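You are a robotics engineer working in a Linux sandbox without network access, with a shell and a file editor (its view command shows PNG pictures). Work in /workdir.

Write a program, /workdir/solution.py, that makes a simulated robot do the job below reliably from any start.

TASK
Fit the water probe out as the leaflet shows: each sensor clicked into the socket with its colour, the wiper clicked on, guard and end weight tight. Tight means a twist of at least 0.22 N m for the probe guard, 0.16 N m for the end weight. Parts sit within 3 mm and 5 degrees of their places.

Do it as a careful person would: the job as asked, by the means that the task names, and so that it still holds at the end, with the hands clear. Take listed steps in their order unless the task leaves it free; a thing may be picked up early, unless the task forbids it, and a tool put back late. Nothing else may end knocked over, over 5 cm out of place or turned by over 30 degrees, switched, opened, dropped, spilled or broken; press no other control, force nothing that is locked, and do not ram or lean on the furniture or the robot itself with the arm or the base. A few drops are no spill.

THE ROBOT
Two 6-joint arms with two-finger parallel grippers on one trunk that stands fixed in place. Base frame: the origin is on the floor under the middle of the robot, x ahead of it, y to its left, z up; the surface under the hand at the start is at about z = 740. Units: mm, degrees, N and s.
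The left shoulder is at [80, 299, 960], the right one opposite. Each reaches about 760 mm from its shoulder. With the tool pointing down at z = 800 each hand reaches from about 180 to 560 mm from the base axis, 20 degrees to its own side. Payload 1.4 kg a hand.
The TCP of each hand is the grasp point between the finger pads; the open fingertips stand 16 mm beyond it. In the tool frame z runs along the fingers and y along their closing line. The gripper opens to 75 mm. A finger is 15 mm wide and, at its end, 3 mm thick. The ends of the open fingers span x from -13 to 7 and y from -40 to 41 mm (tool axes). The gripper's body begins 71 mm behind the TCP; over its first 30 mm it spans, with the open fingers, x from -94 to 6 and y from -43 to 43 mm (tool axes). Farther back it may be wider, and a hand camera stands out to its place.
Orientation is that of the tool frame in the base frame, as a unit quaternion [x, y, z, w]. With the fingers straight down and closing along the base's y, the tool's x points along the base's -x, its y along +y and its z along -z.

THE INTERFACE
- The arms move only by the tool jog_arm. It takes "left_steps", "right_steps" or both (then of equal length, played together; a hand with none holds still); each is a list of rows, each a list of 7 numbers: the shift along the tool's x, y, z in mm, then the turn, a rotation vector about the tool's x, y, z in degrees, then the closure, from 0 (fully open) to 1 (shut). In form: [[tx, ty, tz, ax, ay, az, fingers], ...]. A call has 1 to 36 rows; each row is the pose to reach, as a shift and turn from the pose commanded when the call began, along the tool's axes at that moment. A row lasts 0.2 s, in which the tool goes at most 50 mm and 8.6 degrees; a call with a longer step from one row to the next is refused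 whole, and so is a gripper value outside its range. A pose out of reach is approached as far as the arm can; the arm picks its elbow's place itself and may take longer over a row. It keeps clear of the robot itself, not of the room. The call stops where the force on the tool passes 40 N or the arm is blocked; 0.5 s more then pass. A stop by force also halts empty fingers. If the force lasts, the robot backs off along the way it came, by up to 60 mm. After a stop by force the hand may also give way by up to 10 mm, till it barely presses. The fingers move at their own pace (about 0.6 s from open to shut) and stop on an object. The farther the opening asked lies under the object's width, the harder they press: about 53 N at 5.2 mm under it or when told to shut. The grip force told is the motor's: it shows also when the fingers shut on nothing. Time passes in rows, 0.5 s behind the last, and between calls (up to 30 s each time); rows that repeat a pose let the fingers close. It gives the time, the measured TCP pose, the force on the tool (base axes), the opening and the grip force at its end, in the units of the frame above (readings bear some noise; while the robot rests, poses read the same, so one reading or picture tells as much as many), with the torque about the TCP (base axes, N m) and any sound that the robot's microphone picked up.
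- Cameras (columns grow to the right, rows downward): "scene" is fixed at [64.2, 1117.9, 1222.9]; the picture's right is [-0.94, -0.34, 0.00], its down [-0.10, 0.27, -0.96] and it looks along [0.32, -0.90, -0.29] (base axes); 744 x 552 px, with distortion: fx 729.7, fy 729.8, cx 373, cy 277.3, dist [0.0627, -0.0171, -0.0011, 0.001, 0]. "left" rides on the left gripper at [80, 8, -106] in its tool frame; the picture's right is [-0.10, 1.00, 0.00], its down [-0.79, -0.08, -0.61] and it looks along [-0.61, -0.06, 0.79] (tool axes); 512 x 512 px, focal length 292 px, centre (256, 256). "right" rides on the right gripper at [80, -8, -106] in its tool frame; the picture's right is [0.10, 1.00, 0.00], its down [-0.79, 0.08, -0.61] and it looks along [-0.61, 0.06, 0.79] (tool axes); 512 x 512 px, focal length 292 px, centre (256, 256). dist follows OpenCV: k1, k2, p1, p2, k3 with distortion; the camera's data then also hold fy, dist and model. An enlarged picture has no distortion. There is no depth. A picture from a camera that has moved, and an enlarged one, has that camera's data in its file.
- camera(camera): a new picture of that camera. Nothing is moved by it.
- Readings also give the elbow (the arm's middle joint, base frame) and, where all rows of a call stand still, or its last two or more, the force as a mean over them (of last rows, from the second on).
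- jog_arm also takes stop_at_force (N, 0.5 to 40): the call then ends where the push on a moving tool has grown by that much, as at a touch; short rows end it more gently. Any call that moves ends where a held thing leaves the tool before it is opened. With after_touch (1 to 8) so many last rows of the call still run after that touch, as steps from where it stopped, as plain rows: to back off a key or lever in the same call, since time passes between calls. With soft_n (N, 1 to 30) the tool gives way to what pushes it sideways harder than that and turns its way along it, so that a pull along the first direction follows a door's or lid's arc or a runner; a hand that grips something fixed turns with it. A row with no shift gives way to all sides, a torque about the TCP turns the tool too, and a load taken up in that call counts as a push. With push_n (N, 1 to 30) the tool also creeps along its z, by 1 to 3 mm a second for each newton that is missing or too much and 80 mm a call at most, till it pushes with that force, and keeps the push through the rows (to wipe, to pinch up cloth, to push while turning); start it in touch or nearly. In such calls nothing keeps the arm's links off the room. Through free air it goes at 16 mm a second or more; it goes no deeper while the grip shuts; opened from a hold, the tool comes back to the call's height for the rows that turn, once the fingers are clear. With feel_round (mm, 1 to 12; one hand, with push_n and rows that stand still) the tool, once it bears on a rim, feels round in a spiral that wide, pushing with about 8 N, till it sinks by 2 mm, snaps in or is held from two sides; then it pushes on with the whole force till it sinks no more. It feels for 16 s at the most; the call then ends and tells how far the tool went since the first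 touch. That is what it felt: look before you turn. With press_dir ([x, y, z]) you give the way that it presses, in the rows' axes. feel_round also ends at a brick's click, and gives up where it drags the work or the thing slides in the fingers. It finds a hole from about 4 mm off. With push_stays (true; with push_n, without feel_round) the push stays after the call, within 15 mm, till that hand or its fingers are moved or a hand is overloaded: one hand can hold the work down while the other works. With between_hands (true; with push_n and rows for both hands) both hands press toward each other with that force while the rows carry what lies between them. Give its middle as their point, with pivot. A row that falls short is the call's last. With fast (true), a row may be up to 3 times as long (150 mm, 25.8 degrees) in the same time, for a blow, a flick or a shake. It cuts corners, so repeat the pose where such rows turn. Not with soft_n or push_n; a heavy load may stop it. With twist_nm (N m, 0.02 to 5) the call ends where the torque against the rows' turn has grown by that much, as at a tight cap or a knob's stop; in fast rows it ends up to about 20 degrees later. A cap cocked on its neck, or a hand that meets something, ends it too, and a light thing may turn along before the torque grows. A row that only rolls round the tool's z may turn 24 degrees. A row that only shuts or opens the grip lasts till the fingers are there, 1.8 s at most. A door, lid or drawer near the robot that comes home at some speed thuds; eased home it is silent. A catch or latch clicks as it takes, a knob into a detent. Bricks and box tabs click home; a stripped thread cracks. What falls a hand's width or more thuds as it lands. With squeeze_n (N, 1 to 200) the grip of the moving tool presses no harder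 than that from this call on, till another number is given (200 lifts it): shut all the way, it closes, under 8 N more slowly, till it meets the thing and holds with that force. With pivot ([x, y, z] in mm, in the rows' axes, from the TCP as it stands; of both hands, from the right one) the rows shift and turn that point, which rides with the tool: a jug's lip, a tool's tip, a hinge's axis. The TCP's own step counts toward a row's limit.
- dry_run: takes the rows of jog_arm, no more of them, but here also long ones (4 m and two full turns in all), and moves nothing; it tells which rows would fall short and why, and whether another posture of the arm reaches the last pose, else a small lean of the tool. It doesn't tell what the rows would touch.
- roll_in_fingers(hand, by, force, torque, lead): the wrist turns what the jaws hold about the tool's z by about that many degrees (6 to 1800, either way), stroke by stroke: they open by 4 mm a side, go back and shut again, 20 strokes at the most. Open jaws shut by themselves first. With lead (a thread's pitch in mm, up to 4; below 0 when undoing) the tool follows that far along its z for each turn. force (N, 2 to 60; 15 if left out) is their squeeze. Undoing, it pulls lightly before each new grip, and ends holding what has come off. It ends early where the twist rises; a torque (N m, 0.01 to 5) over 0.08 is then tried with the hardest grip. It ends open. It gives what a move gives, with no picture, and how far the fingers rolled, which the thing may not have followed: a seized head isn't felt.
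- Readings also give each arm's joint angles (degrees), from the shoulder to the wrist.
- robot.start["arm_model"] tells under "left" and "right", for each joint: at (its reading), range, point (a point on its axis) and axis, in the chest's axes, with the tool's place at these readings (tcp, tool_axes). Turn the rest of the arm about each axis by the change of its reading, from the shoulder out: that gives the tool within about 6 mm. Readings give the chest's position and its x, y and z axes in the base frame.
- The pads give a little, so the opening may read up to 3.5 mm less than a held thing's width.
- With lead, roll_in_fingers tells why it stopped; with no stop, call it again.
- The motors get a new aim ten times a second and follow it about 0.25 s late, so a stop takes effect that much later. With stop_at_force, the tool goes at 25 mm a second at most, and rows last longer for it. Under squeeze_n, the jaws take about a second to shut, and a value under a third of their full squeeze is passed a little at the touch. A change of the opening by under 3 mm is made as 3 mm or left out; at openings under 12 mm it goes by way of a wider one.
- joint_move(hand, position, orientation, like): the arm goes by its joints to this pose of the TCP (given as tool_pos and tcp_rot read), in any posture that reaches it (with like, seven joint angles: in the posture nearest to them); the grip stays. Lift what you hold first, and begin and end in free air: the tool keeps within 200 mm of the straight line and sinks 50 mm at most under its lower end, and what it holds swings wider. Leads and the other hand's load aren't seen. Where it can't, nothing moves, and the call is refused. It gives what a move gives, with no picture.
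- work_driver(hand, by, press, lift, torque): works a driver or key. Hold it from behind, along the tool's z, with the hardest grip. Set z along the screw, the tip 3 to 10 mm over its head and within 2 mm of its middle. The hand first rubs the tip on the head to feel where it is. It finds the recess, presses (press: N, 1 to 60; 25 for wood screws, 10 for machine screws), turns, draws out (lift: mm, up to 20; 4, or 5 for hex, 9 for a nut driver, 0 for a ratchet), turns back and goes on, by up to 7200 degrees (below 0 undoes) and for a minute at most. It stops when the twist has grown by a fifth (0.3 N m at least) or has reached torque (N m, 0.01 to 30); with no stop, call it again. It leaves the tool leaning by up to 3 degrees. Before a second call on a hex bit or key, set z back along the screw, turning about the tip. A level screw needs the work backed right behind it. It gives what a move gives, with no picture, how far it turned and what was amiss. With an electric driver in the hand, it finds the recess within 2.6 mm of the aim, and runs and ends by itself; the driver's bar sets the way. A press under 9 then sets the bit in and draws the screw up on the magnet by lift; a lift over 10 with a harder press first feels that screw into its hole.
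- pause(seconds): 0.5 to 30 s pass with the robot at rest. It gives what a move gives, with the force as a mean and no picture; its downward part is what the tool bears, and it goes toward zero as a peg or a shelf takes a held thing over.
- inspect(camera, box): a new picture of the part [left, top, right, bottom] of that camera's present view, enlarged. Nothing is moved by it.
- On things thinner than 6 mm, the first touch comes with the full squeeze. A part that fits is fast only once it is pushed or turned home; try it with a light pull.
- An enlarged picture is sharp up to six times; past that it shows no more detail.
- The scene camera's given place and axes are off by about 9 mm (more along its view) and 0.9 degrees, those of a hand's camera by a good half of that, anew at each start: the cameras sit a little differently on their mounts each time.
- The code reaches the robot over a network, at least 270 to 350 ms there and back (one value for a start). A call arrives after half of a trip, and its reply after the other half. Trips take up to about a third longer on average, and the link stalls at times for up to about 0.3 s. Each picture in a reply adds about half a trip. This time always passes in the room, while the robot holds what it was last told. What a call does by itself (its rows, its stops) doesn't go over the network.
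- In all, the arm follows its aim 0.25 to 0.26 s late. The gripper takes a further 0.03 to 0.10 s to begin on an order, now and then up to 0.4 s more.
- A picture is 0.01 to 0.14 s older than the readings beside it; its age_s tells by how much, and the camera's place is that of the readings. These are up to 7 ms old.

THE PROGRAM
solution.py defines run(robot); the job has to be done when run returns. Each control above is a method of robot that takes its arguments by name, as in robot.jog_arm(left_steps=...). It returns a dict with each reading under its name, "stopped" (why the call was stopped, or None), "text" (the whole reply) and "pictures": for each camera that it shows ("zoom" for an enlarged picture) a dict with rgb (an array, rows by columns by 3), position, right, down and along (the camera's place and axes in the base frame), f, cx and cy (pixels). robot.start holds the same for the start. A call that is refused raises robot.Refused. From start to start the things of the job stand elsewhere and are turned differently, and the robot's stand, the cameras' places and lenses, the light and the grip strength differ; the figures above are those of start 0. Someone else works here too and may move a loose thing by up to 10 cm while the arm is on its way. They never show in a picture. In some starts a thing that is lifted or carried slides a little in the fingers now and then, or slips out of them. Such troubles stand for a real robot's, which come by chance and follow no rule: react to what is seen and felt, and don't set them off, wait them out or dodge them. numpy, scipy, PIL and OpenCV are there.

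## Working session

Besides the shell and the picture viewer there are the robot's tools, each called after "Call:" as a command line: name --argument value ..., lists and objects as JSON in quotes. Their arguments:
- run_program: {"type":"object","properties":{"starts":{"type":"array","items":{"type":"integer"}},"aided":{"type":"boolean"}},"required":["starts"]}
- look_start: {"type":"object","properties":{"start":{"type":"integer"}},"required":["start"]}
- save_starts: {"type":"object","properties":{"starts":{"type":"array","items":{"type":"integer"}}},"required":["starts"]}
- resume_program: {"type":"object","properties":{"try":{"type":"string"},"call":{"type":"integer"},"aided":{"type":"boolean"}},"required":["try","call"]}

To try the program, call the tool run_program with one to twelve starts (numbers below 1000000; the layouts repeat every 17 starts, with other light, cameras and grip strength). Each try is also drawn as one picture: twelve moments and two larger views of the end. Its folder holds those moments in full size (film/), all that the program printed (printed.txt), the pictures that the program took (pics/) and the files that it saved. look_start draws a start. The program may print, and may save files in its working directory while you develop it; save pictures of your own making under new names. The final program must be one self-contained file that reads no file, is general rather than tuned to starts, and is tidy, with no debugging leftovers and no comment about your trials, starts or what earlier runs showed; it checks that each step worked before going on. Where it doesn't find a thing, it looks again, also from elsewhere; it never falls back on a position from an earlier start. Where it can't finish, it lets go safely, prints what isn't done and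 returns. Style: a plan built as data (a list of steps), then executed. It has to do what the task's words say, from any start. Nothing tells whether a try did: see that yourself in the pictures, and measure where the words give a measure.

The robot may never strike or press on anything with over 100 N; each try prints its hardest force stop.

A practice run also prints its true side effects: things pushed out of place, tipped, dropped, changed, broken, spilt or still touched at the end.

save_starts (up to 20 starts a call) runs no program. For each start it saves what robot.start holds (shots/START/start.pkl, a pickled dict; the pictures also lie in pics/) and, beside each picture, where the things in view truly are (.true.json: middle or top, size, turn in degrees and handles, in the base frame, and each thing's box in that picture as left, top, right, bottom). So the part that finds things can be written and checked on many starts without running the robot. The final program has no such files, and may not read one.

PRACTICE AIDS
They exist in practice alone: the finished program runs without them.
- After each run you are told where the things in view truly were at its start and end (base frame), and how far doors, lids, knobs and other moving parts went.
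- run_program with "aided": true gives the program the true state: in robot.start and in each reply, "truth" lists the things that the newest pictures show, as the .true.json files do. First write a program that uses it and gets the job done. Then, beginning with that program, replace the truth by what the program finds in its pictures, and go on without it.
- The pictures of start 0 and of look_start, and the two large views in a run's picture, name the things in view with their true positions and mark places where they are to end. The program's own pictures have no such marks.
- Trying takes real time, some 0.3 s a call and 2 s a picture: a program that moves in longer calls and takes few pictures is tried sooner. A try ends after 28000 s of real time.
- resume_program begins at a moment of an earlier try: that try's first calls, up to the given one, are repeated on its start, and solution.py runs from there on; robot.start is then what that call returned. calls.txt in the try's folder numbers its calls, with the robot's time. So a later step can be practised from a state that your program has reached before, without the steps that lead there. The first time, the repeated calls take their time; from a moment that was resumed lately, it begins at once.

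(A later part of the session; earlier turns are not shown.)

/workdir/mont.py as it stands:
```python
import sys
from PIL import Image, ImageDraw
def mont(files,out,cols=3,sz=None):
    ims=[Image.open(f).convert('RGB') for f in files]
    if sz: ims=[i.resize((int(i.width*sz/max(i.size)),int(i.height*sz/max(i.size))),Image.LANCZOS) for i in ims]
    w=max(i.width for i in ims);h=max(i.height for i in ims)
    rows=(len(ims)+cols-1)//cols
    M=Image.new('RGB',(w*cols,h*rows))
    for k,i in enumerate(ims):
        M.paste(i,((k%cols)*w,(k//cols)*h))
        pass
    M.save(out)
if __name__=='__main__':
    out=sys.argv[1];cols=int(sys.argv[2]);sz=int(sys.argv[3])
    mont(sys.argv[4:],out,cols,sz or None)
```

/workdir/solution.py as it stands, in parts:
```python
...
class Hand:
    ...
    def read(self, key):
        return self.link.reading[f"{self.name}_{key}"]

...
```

Call:
run_program --starts '[185,186,187,188,189,190,191,192,193,194,195,196]'

```text
start 185: the program ran to its end; ended at 1073 s after 633 calls; force stops 0; side effects: none; picture: runs/078_start185/film.png
truly, at the start (base frame, mm): bumper ring middle [580.0, -181.0, 745.0], turned -71.0 degrees; green oxygen sensor middle [436.0, 372.0, 783.0], turned -59.0 degrees; blue acidity sensor middle [455.0, 341.0, 783.0], turned -59.0 degrees; yellow turbidity sensor middle [474.0, 310.0, 783.0], turned -59.0 degrees; red conductivity sensor middle [493.0, 279.0, 783.0], turned -59.0 degrees; wiper shaft middle [511.0, 249.0, 795.0], turned -59.0 degrees; wiper brush middle [536.0, 209.0, 780.0], turned -59.0 degrees; probe guard middle [611.0, -53.0, 769.0], turned 21.0 degrees; end weight middle [371.0, -285.0, 750.0], turned -47.0 degrees; silicone bung middle [520.0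, 615.0, 753.0], turned -90.0 degrees; sensor holder middle [485.0, 291.0, 765.0], turned -59.0 degrees; funnel lid middle [585.0, 555.0, 753.0], turned -90.0 degrees
truly, at the end (base frame, mm): bumper ring middle [559.0, 60.0, 830.0], turned -39.0 degrees; green oxygen sensor middle [572.0, 48.0, 877.0], turned -93.0 degrees; blue acidity sensor middle [548.0, 71.0, 877.0], turned -111.0 degrees; red conductivity sensor middle [548.0, 48.0, 877.0], turned -71.0 degrees; wiper shaft middle [560.0, 60.0, 889.0], turned -48.0 degrees; wiper brush middle [560.0, 53.0, 931.0], turned -90.0 degrees; probe guard middle [560.0, 60.0, 902.0], turned -106.0 degrees; end weight middle [560.0, 60.0, 971.0], turned -8.0 degrees
The probe guard is tight at 0.69 N m.
The end weight is tight at 0.61 N m.
The probe is fitted out.

start 186: the program ran to its end; ended at 1006 s after 577 calls; force stops 0; side effects: none; picture: runs/078_start186/film.png
truly, at the start (base frame, mm): bumper ring middle [603.0, -249.0, 745.0], turned 18.0 degrees; green oxygen sensor middle [437.0, 287.0, 783.0], turned -82.0 degrees; blue acidity sensor middle [442.0, 251.0, 783.0], turned -82.0 degrees; yellow turbidity sensor middle [447.0, 215.0, 783.0], turned -82.0 degrees; red conductivity sensor middle [451.0, 180.0, 783.0], turned -82.0 degrees; wiper shaft middle [456.0, 144.0, 795.0], turned -82.0 degrees; wiper brush middle [462.0, 98.0, 780.0], turned -82.0 degrees; probe guard middle [424.0, -241.0, 769.0], turned 57.0 degrees; end weight middle [527.0, -431.0, 750.0], turned -124.0 degrees; silicone bung middle [520.0, 515.0, 753.0], turned -90.0 degrees; sensor holder middle [450.0, 194.0, 765.0], turned -82.0 degrees; funnel lid middle [585.0, 455.0, 753.0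], turned -90.0 degrees; filter funnel middle [590.0, 575.0, 779.0], turned -90.0 degrees; suction flask middle [555.0, 697.0, 795.0], turned -90.0 degrees
truly, at the end (base frame, mm): bumper ring middle [560.0, -40.0, 830.0], turned 39.0 degrees; green oxygen sensor middle [572.0, -52.0, 877.0], turned -114.0 degrees; blue acidity sensor middle [548.0, -29.0, 877.0], turned -120.0 degrees; yellow turbidity sensor middle [572.0, -29.0, 877.0], turned -144.0 degrees; red conductivity sensor middle [548.0, -52.0, 877.0], turned -91.0 degrees; wiper shaft middle [560.0, -40.0, 889.0], turned -135.0 degrees; wiper brush middle [560.0, -47.0, 931.0], turned -89.0 degrees; probe guard middle [560.0, -40.0, 902.0], turned -170.0 degrees; end weight middle [560.0, -40.0, 971.0], turned -84.0 degrees
The probe guard is tight at 0.88 N m.
The end weight is tight at 0.67 N m.
The probe is fitted out.

start 187: the program ran to its end; ended at 1038 s after 608 calls; force stops 0; side effects: none; picture: runs/078_start187/film.png
truly, at the start (base frame, mm): bumper ring middle [564.0, 150.0, 745.0], turned 98.0 degrees; green oxygen sensor middle [425.0, 318.0, 783.0], turned -117.0 degrees; blue acidity sensor middle [409.0, 286.0, 783.0], turned -117.0 degrees; yellow turbidity sensor middle [392.0, 254.0, 783.0], turned -117.0 degrees; red conductivity sensor middle [376.0, 222.0, 783.0], turned -117.0 degrees; wiper shaft middle [360.0, 190.0, 795.0], turned -117.0 degrees; wiper brush middle [338.0, 148.0, 780.0], turned -117.0 degrees; probe guard middle [498.0, -343.0, 769.0], turned -101.0 degrees; end weight middle [432.0, -19.0, 750.0], turned 49.0 degrees; sensor holder middle [382.0, 234.0, 765.0], turned -117.0 degrees; funnel lid middle [535.0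, 505.0, 753.0], turned -90.0 degrees; silicone bung middle [470.0, 565.0, 753.0], turned -90.0 degrees
truly, at the end (base frame, mm): bumper ring middle [510.0, 10.0, 830.0], turned 79.0 degrees; green oxygen sensor middle [522.0, -2.0, 877.0], turned -142.0 degrees; blue acidity sensor middle [498.0, 22.0, 877.0], turned 174.0 degrees; yellow turbidity sensor middle [522.0, 22.0, 877.0], turned -151.0 degrees; red conductivity sensor middle [498.0, -2.0, 877.0], turned -101.0 degrees; wiper shaft middle [510.0, 10.0, 889.0], turned -171.0 degrees; wiper brush middle [510.0, 3.0, 931.0], turned -89.0 degrees; probe guard middle [510.0, 10.0, 902.0], turned -151.0 degrees; end weight middle [510.0, 10.0, 971.0], turned 48.0 degrees; silicone bung middle [470.0, 565.0, 753.0], turned -90.0 degrees; sensor holder middle [382.0, 234.0, 765.0], turned -117.0 degrees
The probe guard is tight at 0.76 N m.
The end weight is tight at 0.66 N m.
The probe is fitted out.

start 188: the program ran to its end; ended at 1092 s after 648 calls; force stops 0; side effects: none; picture: runs/078_start188/film.png
truly, at the start (base frame, mm): bumper ring middle [406.0, -75.0, 745.0], turned -94.0 degrees; green oxygen sensor middle [581.0, 258.0, 783.0], turned -111.0 degrees; blue acidity sensor middle [568.0, 225.0, 783.0], turned -111.0 degrees; yellow turbidity sensor middle [555.0, 191.0, 783.0], turned -111.0 degrees; red conductivity sensor middle [542.0, 158.0, 783.0], turned -111.0 degrees; wiper shaft middle [529.0, 124.0, 795.0], turned -111.0 degrees; wiper brush middle [512.0, 81.0, 780.0], turned -111.0 degrees; probe guard middle [328.0, -255.0, 769.0], turned 126.0 degrees; end weight middle [666.0, -392.0, 750.0], turned -179.0 degrees; silicone bung middle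 [470.0, 465.0, 753.0], turned -90.0 degrees; filter funnel middle [540.0, 525.0, 779.0], turned -90.0 degrees; funnel lid middle [535.0, 405.0, 753.0], turned -90.0 degrees; suction flask middle [505.0, 647.0, 795.0], turned -90.0 degrees
truly, at the end (base frame, mm): bumper ring middle [510.0, -90.0, 830.0], turned -110.0 degrees; green oxygen sensor middle [522.0, -102.0, 877.0], turned -146.0 degrees; blue acidity sensor middle [498.0, -79.0, 877.0], turned -147.0 degrees; yellow turbidity sensor middle [522.0, -79.0, 877.0], turned -172.0 degrees; red conductivity sensor middle [498.0, -102.0, 877.0], turned -121.0 degrees; wiper shaft middle [510.0, -90.0, 889.0], turned -153.0 degrees; wiper brush middle [510.0, -97.0, 931.0], turned -90.0 degrees; probe guard middle [510.0, -90.0, 902.0], turned -115.0 degrees; end weight middle [510.0, -90.0, 971.0], turned -144.0 degrees; silicone bung middle [470.0, 465.0, 753.0], turned -90.0 degrees
The probe guard is tight at 0.75 N m.
The end weight is tight at 0.70 N m.
The probe is fitted out.

start 189: the program ran to its end; ended at 1015 s after 597 calls; force stops 0; side effects: none; picture: runs/078_start189/film.png
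truly, at the start (base frame, mm): bumper ring middle [405.0, -367.0, 745.0], turned 98.0 degrees; green oxygen sensor middle [593.0, 307.0, 783.0], turned -117.0 degrees; blue acidity sensor middle [577.0, 274.0, 783.0], turned -117.0 degrees; yellow turbidity sensor middle [561.0, 242.0, 783.0], turned -117.0 degrees; red conductivity sensor middle [545.0, 210.0, 783.0], turned -117.0 degrees; wiper shaft middle [529.0, 178.0, 795.0], turned -117.0 degrees; wiper brush middle [508.0, 136.0, 780.0], turned -117.0 degrees; probe guard middle [535.0, -234.0, 769.0], turned -64.0 degrees; end weight middle [439.0, -75.0, 750.0], turned -114.0 degrees; silicone bung middle [520.0, 565.0, 753.0], turned -90.0 degrees; funnel lid middle [585.0, 505.0, 753.0], turned -90.0 degrees; filter funnel middle [590.0, 625.0, 779.0], turned -90.0 degrees
truly, at the end (base frame, mm): bumper ring middle [561.0, 10.0, 830.0], turned 158.0 degrees; green oxygen sensor middle [572.0, -2.0, 877.0], turned -146.0 degrees; blue acidity sensor middle [548.0, 21.0, 877.0], turned -154.0 degrees; yellow turbidity sensor middle [572.0, 21.0, 877.0], turned -180.0 degrees; red conductivity sensor middle [548.0, -2.0, 877.0], turned -121.0 degrees; wiper shaft middle [560.0, 10.0, 889.0], turned -133.0 degrees; wiper brush middle [560.0, 3.0, 931.0], turned -92.0 degrees; probe guard middle [560.0, 10.0, 902.0], turned -159.0 degrees; end weight middle [560.0, 10.0, 971.0], turned -99.0 degrees
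The probe guard is tight at 0.62 N m.
The end weight is tight at 0.37 N m.
The probe is fitted out.

start 190: the program ran to its end; ended at 1155 s after 638 calls; force stops 0; side effects: none; picture: runs/078_start190/film.png
truly, at the start (base frame, mm): bumper ring middle [357.0, -27.0, 745.0], turned -64.0 degrees; green oxygen sensor middle [531.0, 250.0, 783.0], turned -112.0 degrees; blue acidity sensor middle [517.0, 217.0, 783.0], turned -112.0 degrees; yellow turbidity sensor middle [504.0, 184.0, 783.0], turned -112.0 degrees; red conductivity sensor middle [490.0, 150.0, 783.0], turned -112.0 degrees; wiper shaft middle [477.0, 117.0, 795.0], turned -112.0 degrees; wiper brush middle [460.0, 74.0, 780.0], turned -112.0 degrees; probe guard middle [627.0, -101.0, 769.0], turned 145.0 degrees; end weight middle [450.0, -197.0, 750.0], turned -59.0 degrees; silicone bung middle [470.0, 515.0, 753.0], turned -90.0 degrees; filter funnel middle [540.0, 575.0, 779.0], turned -90.0 degrees; funnel lid middle [535.0, 455.0, 753.0], turned -90.0 degrees; suction flask middle [505.0, 697.0, 795.0], turned -90.0 degrees; sensor holder middle [496.0, 163.0, 765.0], turned -112.0 degrees
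truly, at the end (base frame, mm): bumper ring middle [511.0, -41.0, 830.0], turned -75.0 degrees; green oxygen sensor middle [522.0, -52.0, 877.0], turned -146.0 degrees; blue acidity sensor middle [498.0, -29.0, 877.0], turned -148.0 degrees; yellow turbidity sensor middle [522.0, -29.0, 877.0], turned -168.0 degrees; red conductivity sensor middle [498.0, -52.0, 877.0], turned -115.0 degrees; wiper shaft middle [510.0, -40.0, 889.0], turned -163.0 degrees; wiper brush middle [510.0, -47.0, 931.0], turned -92.0 degrees; probe guard middle [510.0, -40.0, 902.0], turned 139.0 degrees; end weight middle [510.0, -40.0, 971.0], turned -49.0 degrees; silicone bung middle [470.0, 515.0, 753.0], turned -90.0 degrees
Trying again: the probe guard is not where it was.
The probe guard is tight at 0.44 N m.
The end weight is tight at 0.66 N m.
The probe is fitted out.

start 191: the program ran to its end; ended at 1137 s after 675 calls; force stops 0; side effects: none; picture: runs/078_start191/film.png
truly, at the start (base frame, mm): bumper ring middle [523.0, -282.0, 745.0], turned 63.0 degrees; green oxygen sensor middle [500.0, 262.0, 783.0], turned -103.0 degrees; blue acidity sensor middle [492.0, 227.0, 783.0], turned -103.0 degrees; yellow turbidity sensor middle [484.0, 192.0, 783.0], turned -103.0 degrees; red conductivity sensor middle [476.0, 157.0, 783.0], turned -103.0 degrees; wiper shaft middle [468.0, 122.0, 795.0], turned -103.0 degrees; wiper brush middle [457.0, 76.0, 780.0], turned -103.0 degrees; probe guard middle [540.0, -150.0, 769.0], turned 82.0 degrees; end weight middle [657.0, -3.0, 750.0], turned 26.0 degrees; silicone bung middle [520.0, 615.0, 753.0], turned -90.0 degrees; sensor holder middle [479.0, 170.0, 765.0], turned -103.0 degrees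; funnel lid middle [585.0, 555.0, 753.0], turned -90.0 degrees
truly, at the end (base frame, mm): bumper ring middle [560.0, 59.0, 830.0], turned 111.0 degrees; green oxygen sensor middle [572.0, 48.0, 877.0], turned -125.0 degrees; blue acidity sensor middle [548.0, 71.0, 877.0], turned -138.0 degrees; yellow turbidity sensor middle [572.0, 71.0, 877.0], turned -163.0 degrees; red conductivity sensor middle [548.0, 48.0, 877.0], turned -100.0 degrees; wiper shaft middle [560.0, 60.0, 889.0], turned -75.0 degrees; wiper brush middle [560.0, 53.0, 931.0], turned -92.0 degrees; probe guard middle [560.0, 60.0, 902.0], turned -135.0 degrees; end weight middle [560.0, 60.0, 971.0], turned 25.0 degrees
Trying again: the bumper ring slipped out of the fingers.
The probe guard is tight at 0.77 N m.
The end weight is tight at 0.69 N m.
The probe is fitted out.

start 192: the program ran to its end; ended at 1067 s after 642 calls; force stops 0; side effects: none; picture: runs/078_start192/film.png
truly, at the start (base frame, mm): bumper ring middle [458.0, -236.0, 745.0], turned -123.0 degrees; green oxygen sensor middle [441.0, 296.0, 783.0], turned -103.0 degrees; blue acidity sensor middle [433.0, 261.0, 783.0], turned -103.0 degrees; yellow turbidity sensor middle [425.0, 226.0, 783.0], turned -103.0 degrees; red conductivity sensor middle [417.0, 191.0, 783.0], turned -103.0 degrees; wiper shaft middle [408.0, 156.0, 795.0], turned -103.0 degrees; wiper brush middle [397.0, 110.0, 780.0], turned -103.0 degrees; probe guard middle [618.0, 14.0, 769.0], turned 42.0 degrees; end weight middle [491.0, -87.0, 750.0], turned -93.0 degrees; silicone bung middle [470.0, 665.0, 753.0], turned -90.0 degrees; funnel lid middle [535.0, 605.0, 753.0], turned -90.0 degrees; sensor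 holder middle [420.0, 204.0, 765.0], turned -103.0 degrees; filter funnel middle [540.0, 725.0, 779.0], turned -90.0 degrees
truly, at the end (base frame, mm): bumper ring middle [510.0, 110.0, 830.0], turned -95.0 degrees; green oxygen sensor middle [522.0, 98.0, 877.0], turned -130.0 degrees; blue acidity sensor middle [498.0, 122.0, 877.0], turned -147.0 degrees; yellow turbidity sensor middle [522.0, 122.0, 877.0], turned -169.0 degrees; red conductivity sensor middle [498.0, 98.0, 877.0], turned -102.0 degrees; wiper shaft middle [510.0, 110.0, 889.0], turned -76.0 degrees; wiper brush middle [510.0, 103.0, 931.0], turned -91.0 degrees; probe guard middle [510.0, 110.0, 902.0], turned -101.0 degrees; end weight middle [510.0, 110.0, 971.0], turned -78.0 degrees
The probe guard is tight at 1.26 N m.
The end weight is tight at 0.65 N m.
The probe is fitted out.

start 193: the program ran to its end; ended at 1146 s after 675 calls; force stops 0; side effects: none; picture: runs/078_start193/film.png
truly, at the start (base frame, mm): bumper ring middle [664.0, 9.0, 745.0], turned 36.0 degrees; green oxygen sensor middle [432.0, 258.0, 783.0], turned -77.0 degrees; blue acidity sensor middle [440.0, 223.0, 783.0], turned -77.0 degrees; yellow turbidity sensor middle [448.0, 188.0, 783.0], turned -77.0 degrees; red conductivity sensor middle [456.0, 153.0, 783.0], turned -77.0 degrees; wiper shaft middle [464.0, 117.0, 795.0], turned -77.0 degrees; wiper brush middle [474.0, 72.0, 780.0], turned -77.0 degrees; probe guard middle [489.0, -191.0, 769.0], turned -167.0 degrees; end weight middle [525.0, -362.0, 750.0], turned -115.0 degrees; silicone bung middle [520.0, 515.0, 753.0], turned -90.0 degrees; sensor holder middle [453.0, 166.0, 765.0], turned -77.0 degrees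; funnel lid middle [585.0, 455.0, 753.0], turned -90.0 degrees; filter funnel middle [590.0, 575.0, 779.0], turned -90.0 degrees; suction flask middle [555.0, 697.0, 795.0], turned -90.0 degrees
truly, at the end (base frame, mm): bumper ring middle [560.0, -40.0, 830.0], turned 15.0 degrees; green oxygen sensor middle [572.0, -52.0, 877.0], turned -108.0 degrees; blue acidity sensor middle [548.0, -29.0, 877.0], turned -116.0 degrees; yellow turbidity sensor middle [572.0, -29.0, 877.0], turned -132.0 degrees; red conductivity sensor middle [548.0, -52.0, 877.0], turned -78.0 degrees; wiper shaft middle [560.0, -40.0, 889.0], turned -125.0 degrees; wiper brush middle [560.0, -47.0, 931.0], turned -91.0 degrees; probe guard middle [560.0, -40.0, 902.0], turned -167.0 degrees; end weight middle [560.0, -40.0, 971.0], turned -76.0 degrees
The probe guard is tight at 0.53 N m.
The end weight is tight at 0.50 N m.
The probe is fitted out.

start 194: the program ran to its end; ended at 1018 s after 583 calls; force stops 0; side effects: none; picture: runs/078_start194/film.png
truly, at the start (base frame, mm): bumper ring middle [423.0, -287.0, 745.0], turned 90.0 degrees; green oxygen sensor middle [511.0, 294.0, 783.0], turned -108.0 degrees; blue acidity sensor middle [500.0, 260.0, 783.0], turned -108.0 degrees; yellow turbidity sensor middle [488.0, 226.0, 783.0], turned -108.0 degrees; red conductivity sensor middle [477.0, 192.0, 783.0], turned -108.0 degrees; wiper shaft middle [466.0, 157.0, 795.0], turned -108.0 degrees; wiper brush middle [451.0, 113.0, 780.0], turned -108.0 degrees; probe guard middle [592.0, -256.0, 769.0], turned 77.0 degrees; end weight middle [380.0, -189.0, 750.0], turned -82.0 degrees; silicone bung middle [470.0, 565.0, 753.0], turned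 -90.0 degrees; funnel lid middle [535.0, 505.0, 753.0], turned -90.0 degrees; filter funnel middle [540.0, 625.0, 779.0], turned -90.0 degrees; sensor holder middle [481.0, 205.0, 765.0], turned -108.0 degrees; suction flask middle [505.0, 748.0, 795.0], turned -90.0 degrees
truly, at the end (base frame, mm): bumper ring middle [510.0, 10.0, 830.0], turned 119.0 degrees; green oxygen sensor middle [522.0, -2.0, 877.0], turned -141.0 degrees; blue acidity sensor middle [498.0, 22.0, 877.0], turned -149.0 degrees; yellow turbidity sensor middle [522.0, 22.0, 877.0], turned -175.0 degrees; red conductivity sensor middle [498.0, -2.0, 877.0], turned -113.0 degrees; wiper shaft middle [510.0, 10.0, 889.0], turned -86.0 degrees; wiper brush middle [510.0, 3.0, 931.0], turned -90.0 degrees; probe guard middle [510.0, 10.0, 902.0], turned -131.0 degrees; end weight middle [510.0, 10.0, 971.0], turned -62.0 degrees; silicone bung middle [470.0, 565.0, 753.0], turned -90.0 degrees
The probe guard is tight at 0.47 N m.
The end weight is tight at 0.59 N m.
The probe is fitted out.

start 195: the program ran to its end; ended at 1224 s after 686 calls; force stops 0; side effects: none; picture: runs/078_start195/film.png
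truly, at the start (base frame, mm): bumper ring middle [401.0, 19.0, 745.0], turned -25.0 degrees; green oxygen sensor middle [421.0, 316.0, 783.0], turned -94.0 degrees; blue acidity sensor middle [419.0, 280.0, 783.0], turned -94.0 degrees; yellow turbidity sensor middle [416.0, 244.0, 783.0], turned -94.0 degrees; red conductivity sensor middle [414.0, 208.0, 783.0], turned -94.0 degrees; wiper shaft middle [411.0, 172.0, 795.0], turned -94.0 degrees; wiper brush middle [408.0, 126.0, 780.0], turned -94.0 degrees; probe guard middle [360.0, -226.0, 769.0], turned 165.0 degrees; end weight middle [560.0, -245.0, 750.0], turned 71.0 degrees; silicone bung middle [470.0, 565.0, 753.0], turned -90.0 degrees; funnel lid middle [535.0, 505.0, 753.0], turned -90.0 degrees; sensor holder middle [415.0, 222.0, 765.0], turned -94.0 degrees; filter funnel middle [540.0, 625.0, 779.0], turned -90.0 degrees; suction flask middle [505.0, 747.0, 795.0], turned -90.0 degrees
truly, at the end (base frame, mm): bumper ring middle [510.0, 10.0, 830.0], turned -38.0 degrees; green oxygen sensor middle [522.0, -2.0, 877.0], turned -138.0 degrees; blue acidity sensor middle [498.0, 21.0, 877.0], turned -176.0 degrees; yellow turbidity sensor middle [522.0, 21.0, 877.0], turned -152.0 degrees; red conductivity sensor middle [498.0, -2.0, 877.0], turned -98.0 degrees; wiper shaft middle [510.0, 10.0, 889.0], turned -75.0 degrees; wiper brush middle [510.0, 3.0, 931.0], turned -91.0 degrees; probe guard middle [510.0, 10.0, 902.0], turned -155.0 degrees; end weight middle [510.0, 10.0, 971.0], turned 96.0 degrees; silicone bung middle [470.0, 565.0, 753.0], turned -90.0 degrees
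The probe guard is tight at 0.93 N m.
Trying again: the end weight slipped out of the fingers.
The end weight is tight at 0.39 N m.
The probe is fitted out.

start 196: the program ran to its end; ended at 1079 s after 660 calls; force stops 0; side effects: none; picture: runs/078_start196/film.png
truly, at the start (base frame, mm): bumper ring middle [387.0, -39.0, 745.0], turned 122.0 degrees; green oxygen sensor middle [452.0, 284.0, 783.0], turned -129.0 degrees; blue acidity sensor middle [429.0, 256.0, 783.0], turned -129.0 degrees; yellow turbidity sensor middle [407.0, 228.0, 783.0], turned -129.0 degrees; red conductivity sensor middle [384.0, 200.0, 783.0], turned -129.0 degrees; wiper shaft middle [361.0, 172.0, 795.0], turned -129.0 degrees; wiper brush middle [332.0, 136.0, 780.0], turned -129.0 degrees; probe guard middle [550.0, -159.0, 769.0], turned -170.0 degrees; end weight middle [622.0, 64.0, 750.0], turned 3.0 degrees; sensor holder middle [393.0, 211.0, 765.0], turned -129.0 degrees
truly, at the end (base frame, mm): bumper ring middle [510.0, 110.0, 830.0], turned 140.0 degrees; green oxygen sensor middle [522.0, 98.0, 877.0], turned -143.0 degrees; blue acidity sensor middle [498.0, 121.0, 877.0], turned -169.0 degrees; yellow turbidity sensor middle [522.0, 121.0, 877.0], turned 172.0 degrees; red conductivity sensor middle [498.0, 98.0, 877.0], turned -115.0 degrees; wiper shaft middle [510.0, 110.0, 889.0], turned -105.0 degrees; wiper brush middle [510.0, 103.0, 931.0], turned -89.0 degrees; probe guard middle [510.0, 110.0, 902.0], turned -132.0 degrees; end weight middle [510.0, 110.0, 971.0], turned -6.0 degrees; sensor holder middle [393.0, 211.0, 765.0], turned -129.0 degrees
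The probe guard is tight at 0.80 N m.
The end weight is tight at 0.46 N m.
The probe is fitted out.
```

View /workdir/runs/078_start185/film.png

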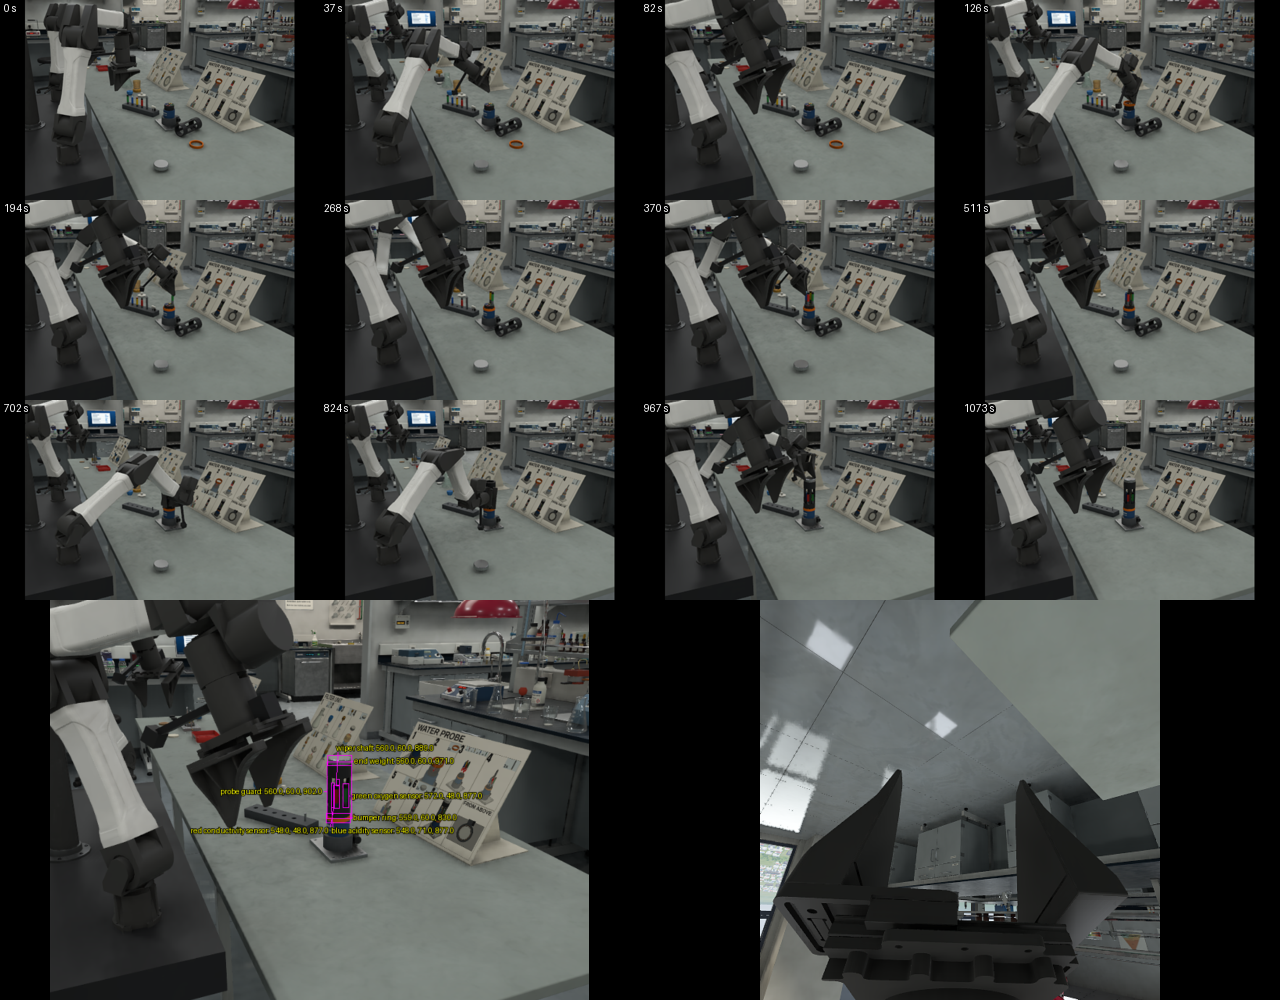

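```bash
cd /workdir && cp solution.py final_v2.py && ls runs/078_start185 runs/078_start185/film; ls runs/078_start185/pics | tail -12; grep -c . runs/078_start185/calls.txt; grep -i -n "click" runs/078_start185/calls.txt | cut -c1-200 | head
```

```text
runs/078_start185:
calls.txt
film
film.png
pics
printed.txt
solution.py

runs/078_start185/film:
00_0s.png
01_37s.png
02_82s.png
03_126s.png
04_194s.png
05_268s.png
06_370s.png
07_511s.png
08_702s.png
09_824s.png
10_967s.png
11_1073s.png
643_zoom.json
643_zoom.png
651_zoom.json
651_zoom.png
658_zoom.json
658_zoom.png
667_zoom.json
667_zoom.png
674_zoom.json
674_zoom.png
685_zoom.json
685_zoom.png
633
```

```bash
cd /workdir && ls runs/078_start185/pics/*.png | awk -F/ '{print $4}' | sort -n | tr '\n' ' ' | cut -c1-3500; grep -n "" runs/078_start185/calls.txt | sed -n '300,420p' | cut -c1-90 | grep -v inspect | head -70
```

```text
000_left.png 000_right.png 000_scene.png 002_zoom.png 005_zoom.png 009_zoom.png 010_zoom.png 011_zoom.png 013_zoom.png 016_zoom.png 018_zoom.png 021_zoom.png 025_zoom.png 028_zoom.png 030_zoom.png 033_zoom.png 037_zoom.png 038_zoom.png 039_zoom.png 041_zoom.png 042_zoom.png 043_zoom.png 044_zoom.png 045_zoom.png 046_zoom.png 048_zoom.png 049_zoom.png 051_zoom.png 052_zoom.png 054_zoom.png 056_zoom.png 057_zoom.png 058_zoom.png 059_zoom.png 061_zoom.png 065_zoom.png 068_zoom.png 076_zoom.png 079_zoom.png 081_zoom.png 083_zoom.png 087_zoom.png 090_zoom.png 094_zoom.png 096_zoom.png 104_zoom.png 107_zoom.png 109_zoom.png 111_zoom.png 113_zoom.png 115_zoom.png 118_zoom.png 123_zoom.png 125_zoom.png 128_zoom.png 130_zoom.png 132_zoom.png 135_zoom.png 137_zoom.png 139_zoom.png 144_zoom.png 146_zoom.png 148_zoom.png 156_zoom.png 159_zoom.png 161_zoom.png 163_zoom.png 168_zoom.png 171_zoom.png 173_zoom.png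 175_zoom.png 177_zoom.png 179_zoom.png 181_zoom.png 184_zoom.png 188_zoom.png 191_zoom.png 193_zoom.png 200_zoom.png 203_zoom.png 205_zoom.png 207_zoom.png 212_zoom.png 214_zoom.png 217_zoom.png 219_zoom.png 221_zoom.png 223_zoom.png 225_zoom.png 230_zoom.png 232_zoom.png 234_zoom.png 242_zoom.png 244_zoom.png 246_zoom.png 248_zoom.png 250_zoom.png 252_zoom.png 254_zoom.png 261_zoom.png 263_zoom.png 265_zoom.png 267_zoom.png 269_zoom.png 271_zoom.png 274_zoom.png 278_zoom.png 280_zoom.png 282_zoom.png 290_zoom.png 292_zoom.png 294_zoom.png 296_zoom.png 298_zoom.png 300_zoom.png 306_zoom.png 312_zoom.png 318_zoom.png 320_zoom.png 322_zoom.png 325_zoom.png 327_zoom.png 329_zoom.png 333_zoom.png 335_zoom.png 337_zoom.png 344_zoom.png 346_zoom.png 348_zoom.png 350_zoom.png 355_zoom.png 359_zoom.png 360_zoom.png 363_zoom.png 365_zoom.png 367_zoom.png 369_zoom.png 371_zoom.png 375_zoom.png 377_zoom.png 380_zoom.png 381_zoom.png 383_zoom.png 384_zoom.png 387_zoom.png 388_zoom.png 390_zoom.png 391_zoom.png 393_zoom.png 394_zoom.png 397_zoom.png 398_zoom.png 401_zoom.png 402_zoom.png 404_zoom.png 405_zoom.png 408_zoom.png 409_zoom.png 411_zoom.png 412_zoom.png 414_zoom.png 416_zoom.png 423_zoom.png 425_zoom.png 439_zoom.png 442_zoom.png 449_zoom.png 451_zoom.png 453_zoom.png 455_zoom.png 457_zoom.png 459_zoom.png 464_zoom.png 468_zoom.png 473_zoom.png 489_zoom.png 499_zoom.png 507_zoom.png 517_zoom.png 524_zoom.png 532_zoom.png 539_zoom.png 547_zoom.png 555_zoom.png 562_zoom.png 574_zoom.png 578_zoom.png 580_zoom.png 587_zoom.png 590_zoom.png 592_zoom.png 594_zoom.png 597_zoom.png 604_zoom.png 612_zoom.png 620_zoom.png 627_zoom.png 634_zoom.png 643_zoom.png 651_zoom.png 658_zoom.png 667_zoom.png 674_zoom.png 685_zoom.png 
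300:300 456.3 s jog_arm
301:301 457.7 s jog_arm
302:302 459.0 s jog_arm
303:303 460.6 s jog_arm
305:305 464.1 s jog_arm
307:307 466.6 s jog_arm
309:309 468.6 s jog_arm
311:311 470.8 s jog_arm
312:312 472.0 s jog_arm
313:313 473.0 s jog_arm
314:314 474.1 s jog_arm
316:316 478.8 s jog_arm
317:317 479.8 s jog_arm
318:318 480.9 s jog_arm
321:321 484.4 s jog_arm
323:323 487.2 s jog_arm
325:325 489.9 s jog_arm
327:327 492.6 s jog_arm
329:329 495.3 s jog_arm
331:331 499.7 s jog_arm
332:332 501.6 s jog_arm
333:333 503.1 s jog_arm
335:335 505.6 s jog_arm
337:337 510.5 s jog_arm
340:340 513.5 s jog_arm
343:343 517.1 s jog_arm
344:344 520.6 s jog_arm
347:347 523.8 s jog_arm
350:350 527.1 s jog_arm
353:353 531.8 s jog_arm
354:354 535.3 s jog_arm
357:357 539.5 s jog_arm
360:360 542.9 s jog_arm
363:363 546.8 s jog_arm
364:364 549.5 s jog_arm
367:367 552.9 s jog_arm
370:370 558.8 s jog_arm
372:372 564.3 s jog_arm
374:374 566.6 s jog_arm
375:375 568.0 s jog_arm
376:376 570.0 s jog_arm
377:377 571.3 s jog_arm
378:378 573.0 s jog_arm
380:380 575.3 s jog_arm
382:382 577.4 s jog_arm
383:383 578.8 s jog_arm
384:384 579.8 s jog_arm
385:385 581.0 s jog_arm
386:386 582.0 s jog_arm
387:387 583.0 s jog_arm
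388:388 584.0 s jog_arm
389:389 585.1 s jog_arm
390:390 586.2 s jog_arm
391:391 587.2 s jog_arm
392:392 589.5 s jog_arm
393:393 590.9 s jog_arm
394:394 593.3 s jog_arm
396:396 599.6 s jog_arm
398:398 601.8 s jog_arm
399:399 603.4 s jog_arm
400:400 605.1 s jog_arm
401:401 607.0 s jog_arm
402:402 608.3 s jog_arm
403:403 609.9 s jog_arm
405:405 615.1 s jog_arm
407:407 617.5 s jog_arm
409:409 619.7 s jog_arm
411:411 621.8 s jog_arm
413:413 623.9 s jog_arm
415:415 626.0 s jog_arm
```

```bash
cd /workdir && D=runs/078_start185/pics; python3 mont.py tmp/m.png 3 400 $D/188_zoom.png $D/414_zoom.png $D/416_zoom.png $D/449_zoom.png $D/597_zoom.png $D/685_zoom.png
```

```text
(no output)
```

View /workdir/tmp/m.png

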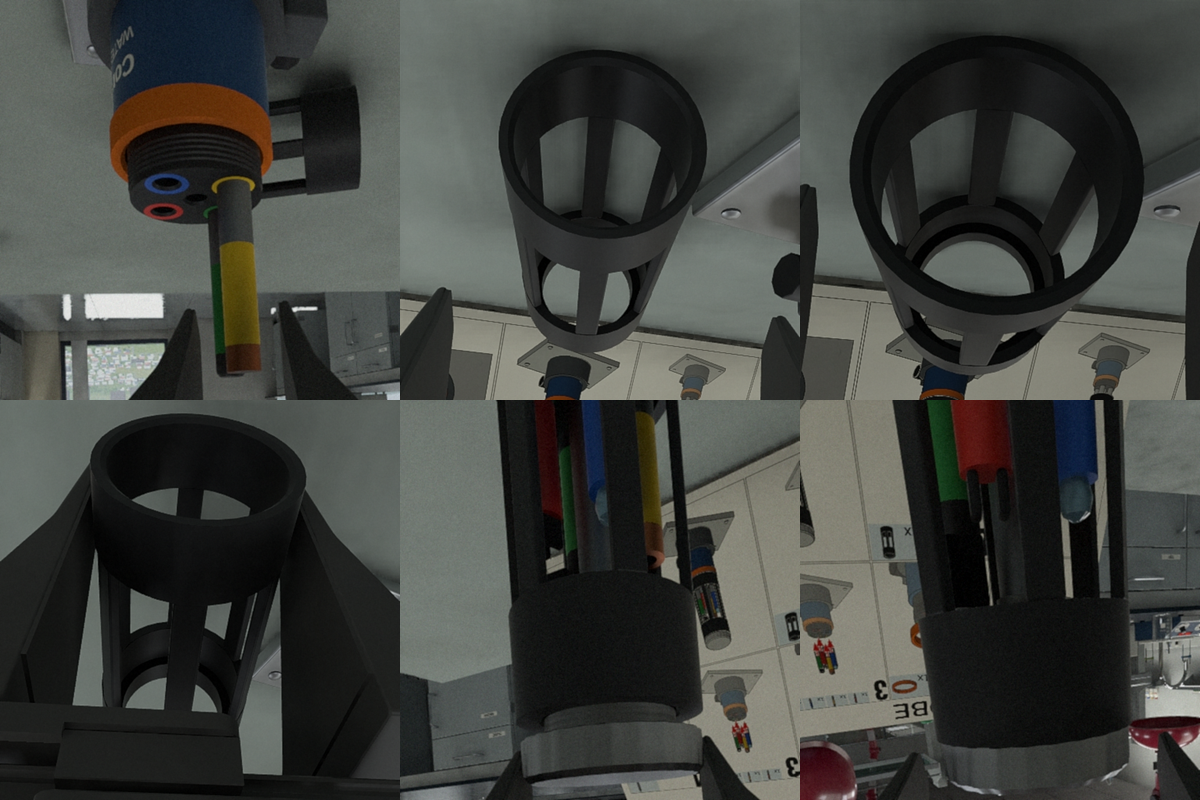

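```bash
cd /workdir && python3 - <<'E'
s=open('solution.py').read()
import re
marks=[m.start() for m in re.finditer(r'^# -{10,}',s,re.M)]
print([s[m:m+110].split('\n')[0][-40:] for m in marks])
print(s[:marks[1]])
E
grep -n -i "debug\|trial run\|start 1\|practice\|truth\|open(\|pickle\|say(\|dump(\|note(" solution.py
```

```text
['------------------------------- geometry', '--------------------------------- shapes', '-------------------------------- the kit', '------------- fitting shapes to pictures', '----------------------------------- arms', '---------------- moving among the things', '---- the things and how they are handled', '--------------------- finding the things', '--------------- choosing hands and grips', '------------ picking up and putting down', '---------------------- fitting the parts', '-------------------------------- the job']
"""Fits out the water probe as its leaflet shows: bumper ring, four sensors, wiper shaft, brush, guard and end weight.

Every thing is found and measured by fitting the outline of its shape to pictures from the hands' cameras. The fixed
probe serves as the landmark by which the soft arms learn how they truly stand. The plan is at the end of the file.
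"""

import collections
import contextlib
import copy
import functools
import itertools

import cv2
import numpy as np
from scipy.sparse.csgraph import dijkstra
from scipy.spatial import ConvexHull
from scipy.spatial.transform import Rotation


# ------------------------------------------------------------------ geometry
# A pose is a 4 x 4 matrix; lengths are in mm and angles in degrees.

EX, EY, UP = np.eye(3)


def vec(*values):
    return np.array(values, float)


def norm(v):
    return float(np.linalg.norm(v))


def unit(v):
    return np.asarray(v, float) / max(norm(v), 1e-9)


def heading(azimuth):
    return vec(np.cos(np.radians(azimuth)), np.sin(np.radians(azimuth)), 0)


def azimuth_of(v):
    return float(np.degrees(np.arctan2(v[1], v[0])))


def wrap(angle):
    return (angle + 180) % 360 - 180


def angle_between(a, b):
    return float(np.degrees(np.arccos(np.clip(unit(a) @ unit(b), -1, 1))))


def rotation(rotvec):
    return cv2.Rodrigues(np.radians(np.asarray(rotvec, float)))[0]


def rotvec_of(matrix):
    return Rotation.from_matrix(matrix[:3, :3]).as_rotvec(degrees=True)


def swing(a, b):
    """The smallest turn that takes direction a to direction b, as a rotation vector."""
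    axis = np.cross(a, b)
    if norm(axis) < 1e-6:
        axis = np.cross(a, EX if abs(unit(a)[0]) < 0.9 else EY)
    return unit(axis) * angle_between(a, b)


def pose(position=(0, 0, 0), axes=np.eye(3)):
    result = np.eye(4)
    result[:3, :3], result[:3, 3] = axes, position
    return result


def inv(p):
    return pose(-p[:3, :3].T @ p[:3, 3], p[:3, :3].T)


def apply(p, points):
    return np.asarray(points, float) @ p[:3, :3].T + p[:3, 3]


def shifted(p, shift):
    return pose(shift) @ p


def turned(p, rotvec, about):
    r = rotation(rotvec)
    return pose(about - r @ about, r) @ p


def along(p, z):
    """The point at height z on the z axis of a pose."""
    return p[:3, 3] + z * p[:3, 2]


def line_of(a, b, stride, turn):
    """Poses from a (left out) to b, in steps of no more than stride (mm) and turn (degrees)."""
    shift, rotvec = b[:3, 3] - a[:3, 3], rotvec_of(b @ inv(a))
    count = max(1, int(np.ceil(max(norm(shift) / stride, norm(rotvec) / turn))))
    return [pose(a[:3, 3] + share * shift, rotation(share * rotvec) @ a[:3, :3])
            for share in np.arange(1, count + 1) / count]


def upright(position, azimuth=0):
    return pose(position, rotation(UP * azimuth))


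def pointing(position, axis):
    return pose(position, rotation(swing(UP, axis)))


def pitched(position, azimuth, pitch):
    """A tool pose with a level closing line, the fingers raised from straight down toward the azimuth."""
    z = heading(azimuth) * np.sin(np.radians(pitch)) - UP * np.cos(np.radians(pitch))
    y = heading(azimuth + 90)
    return pose(position, np.column_stack([np.cross(y, z), y, z]))
```

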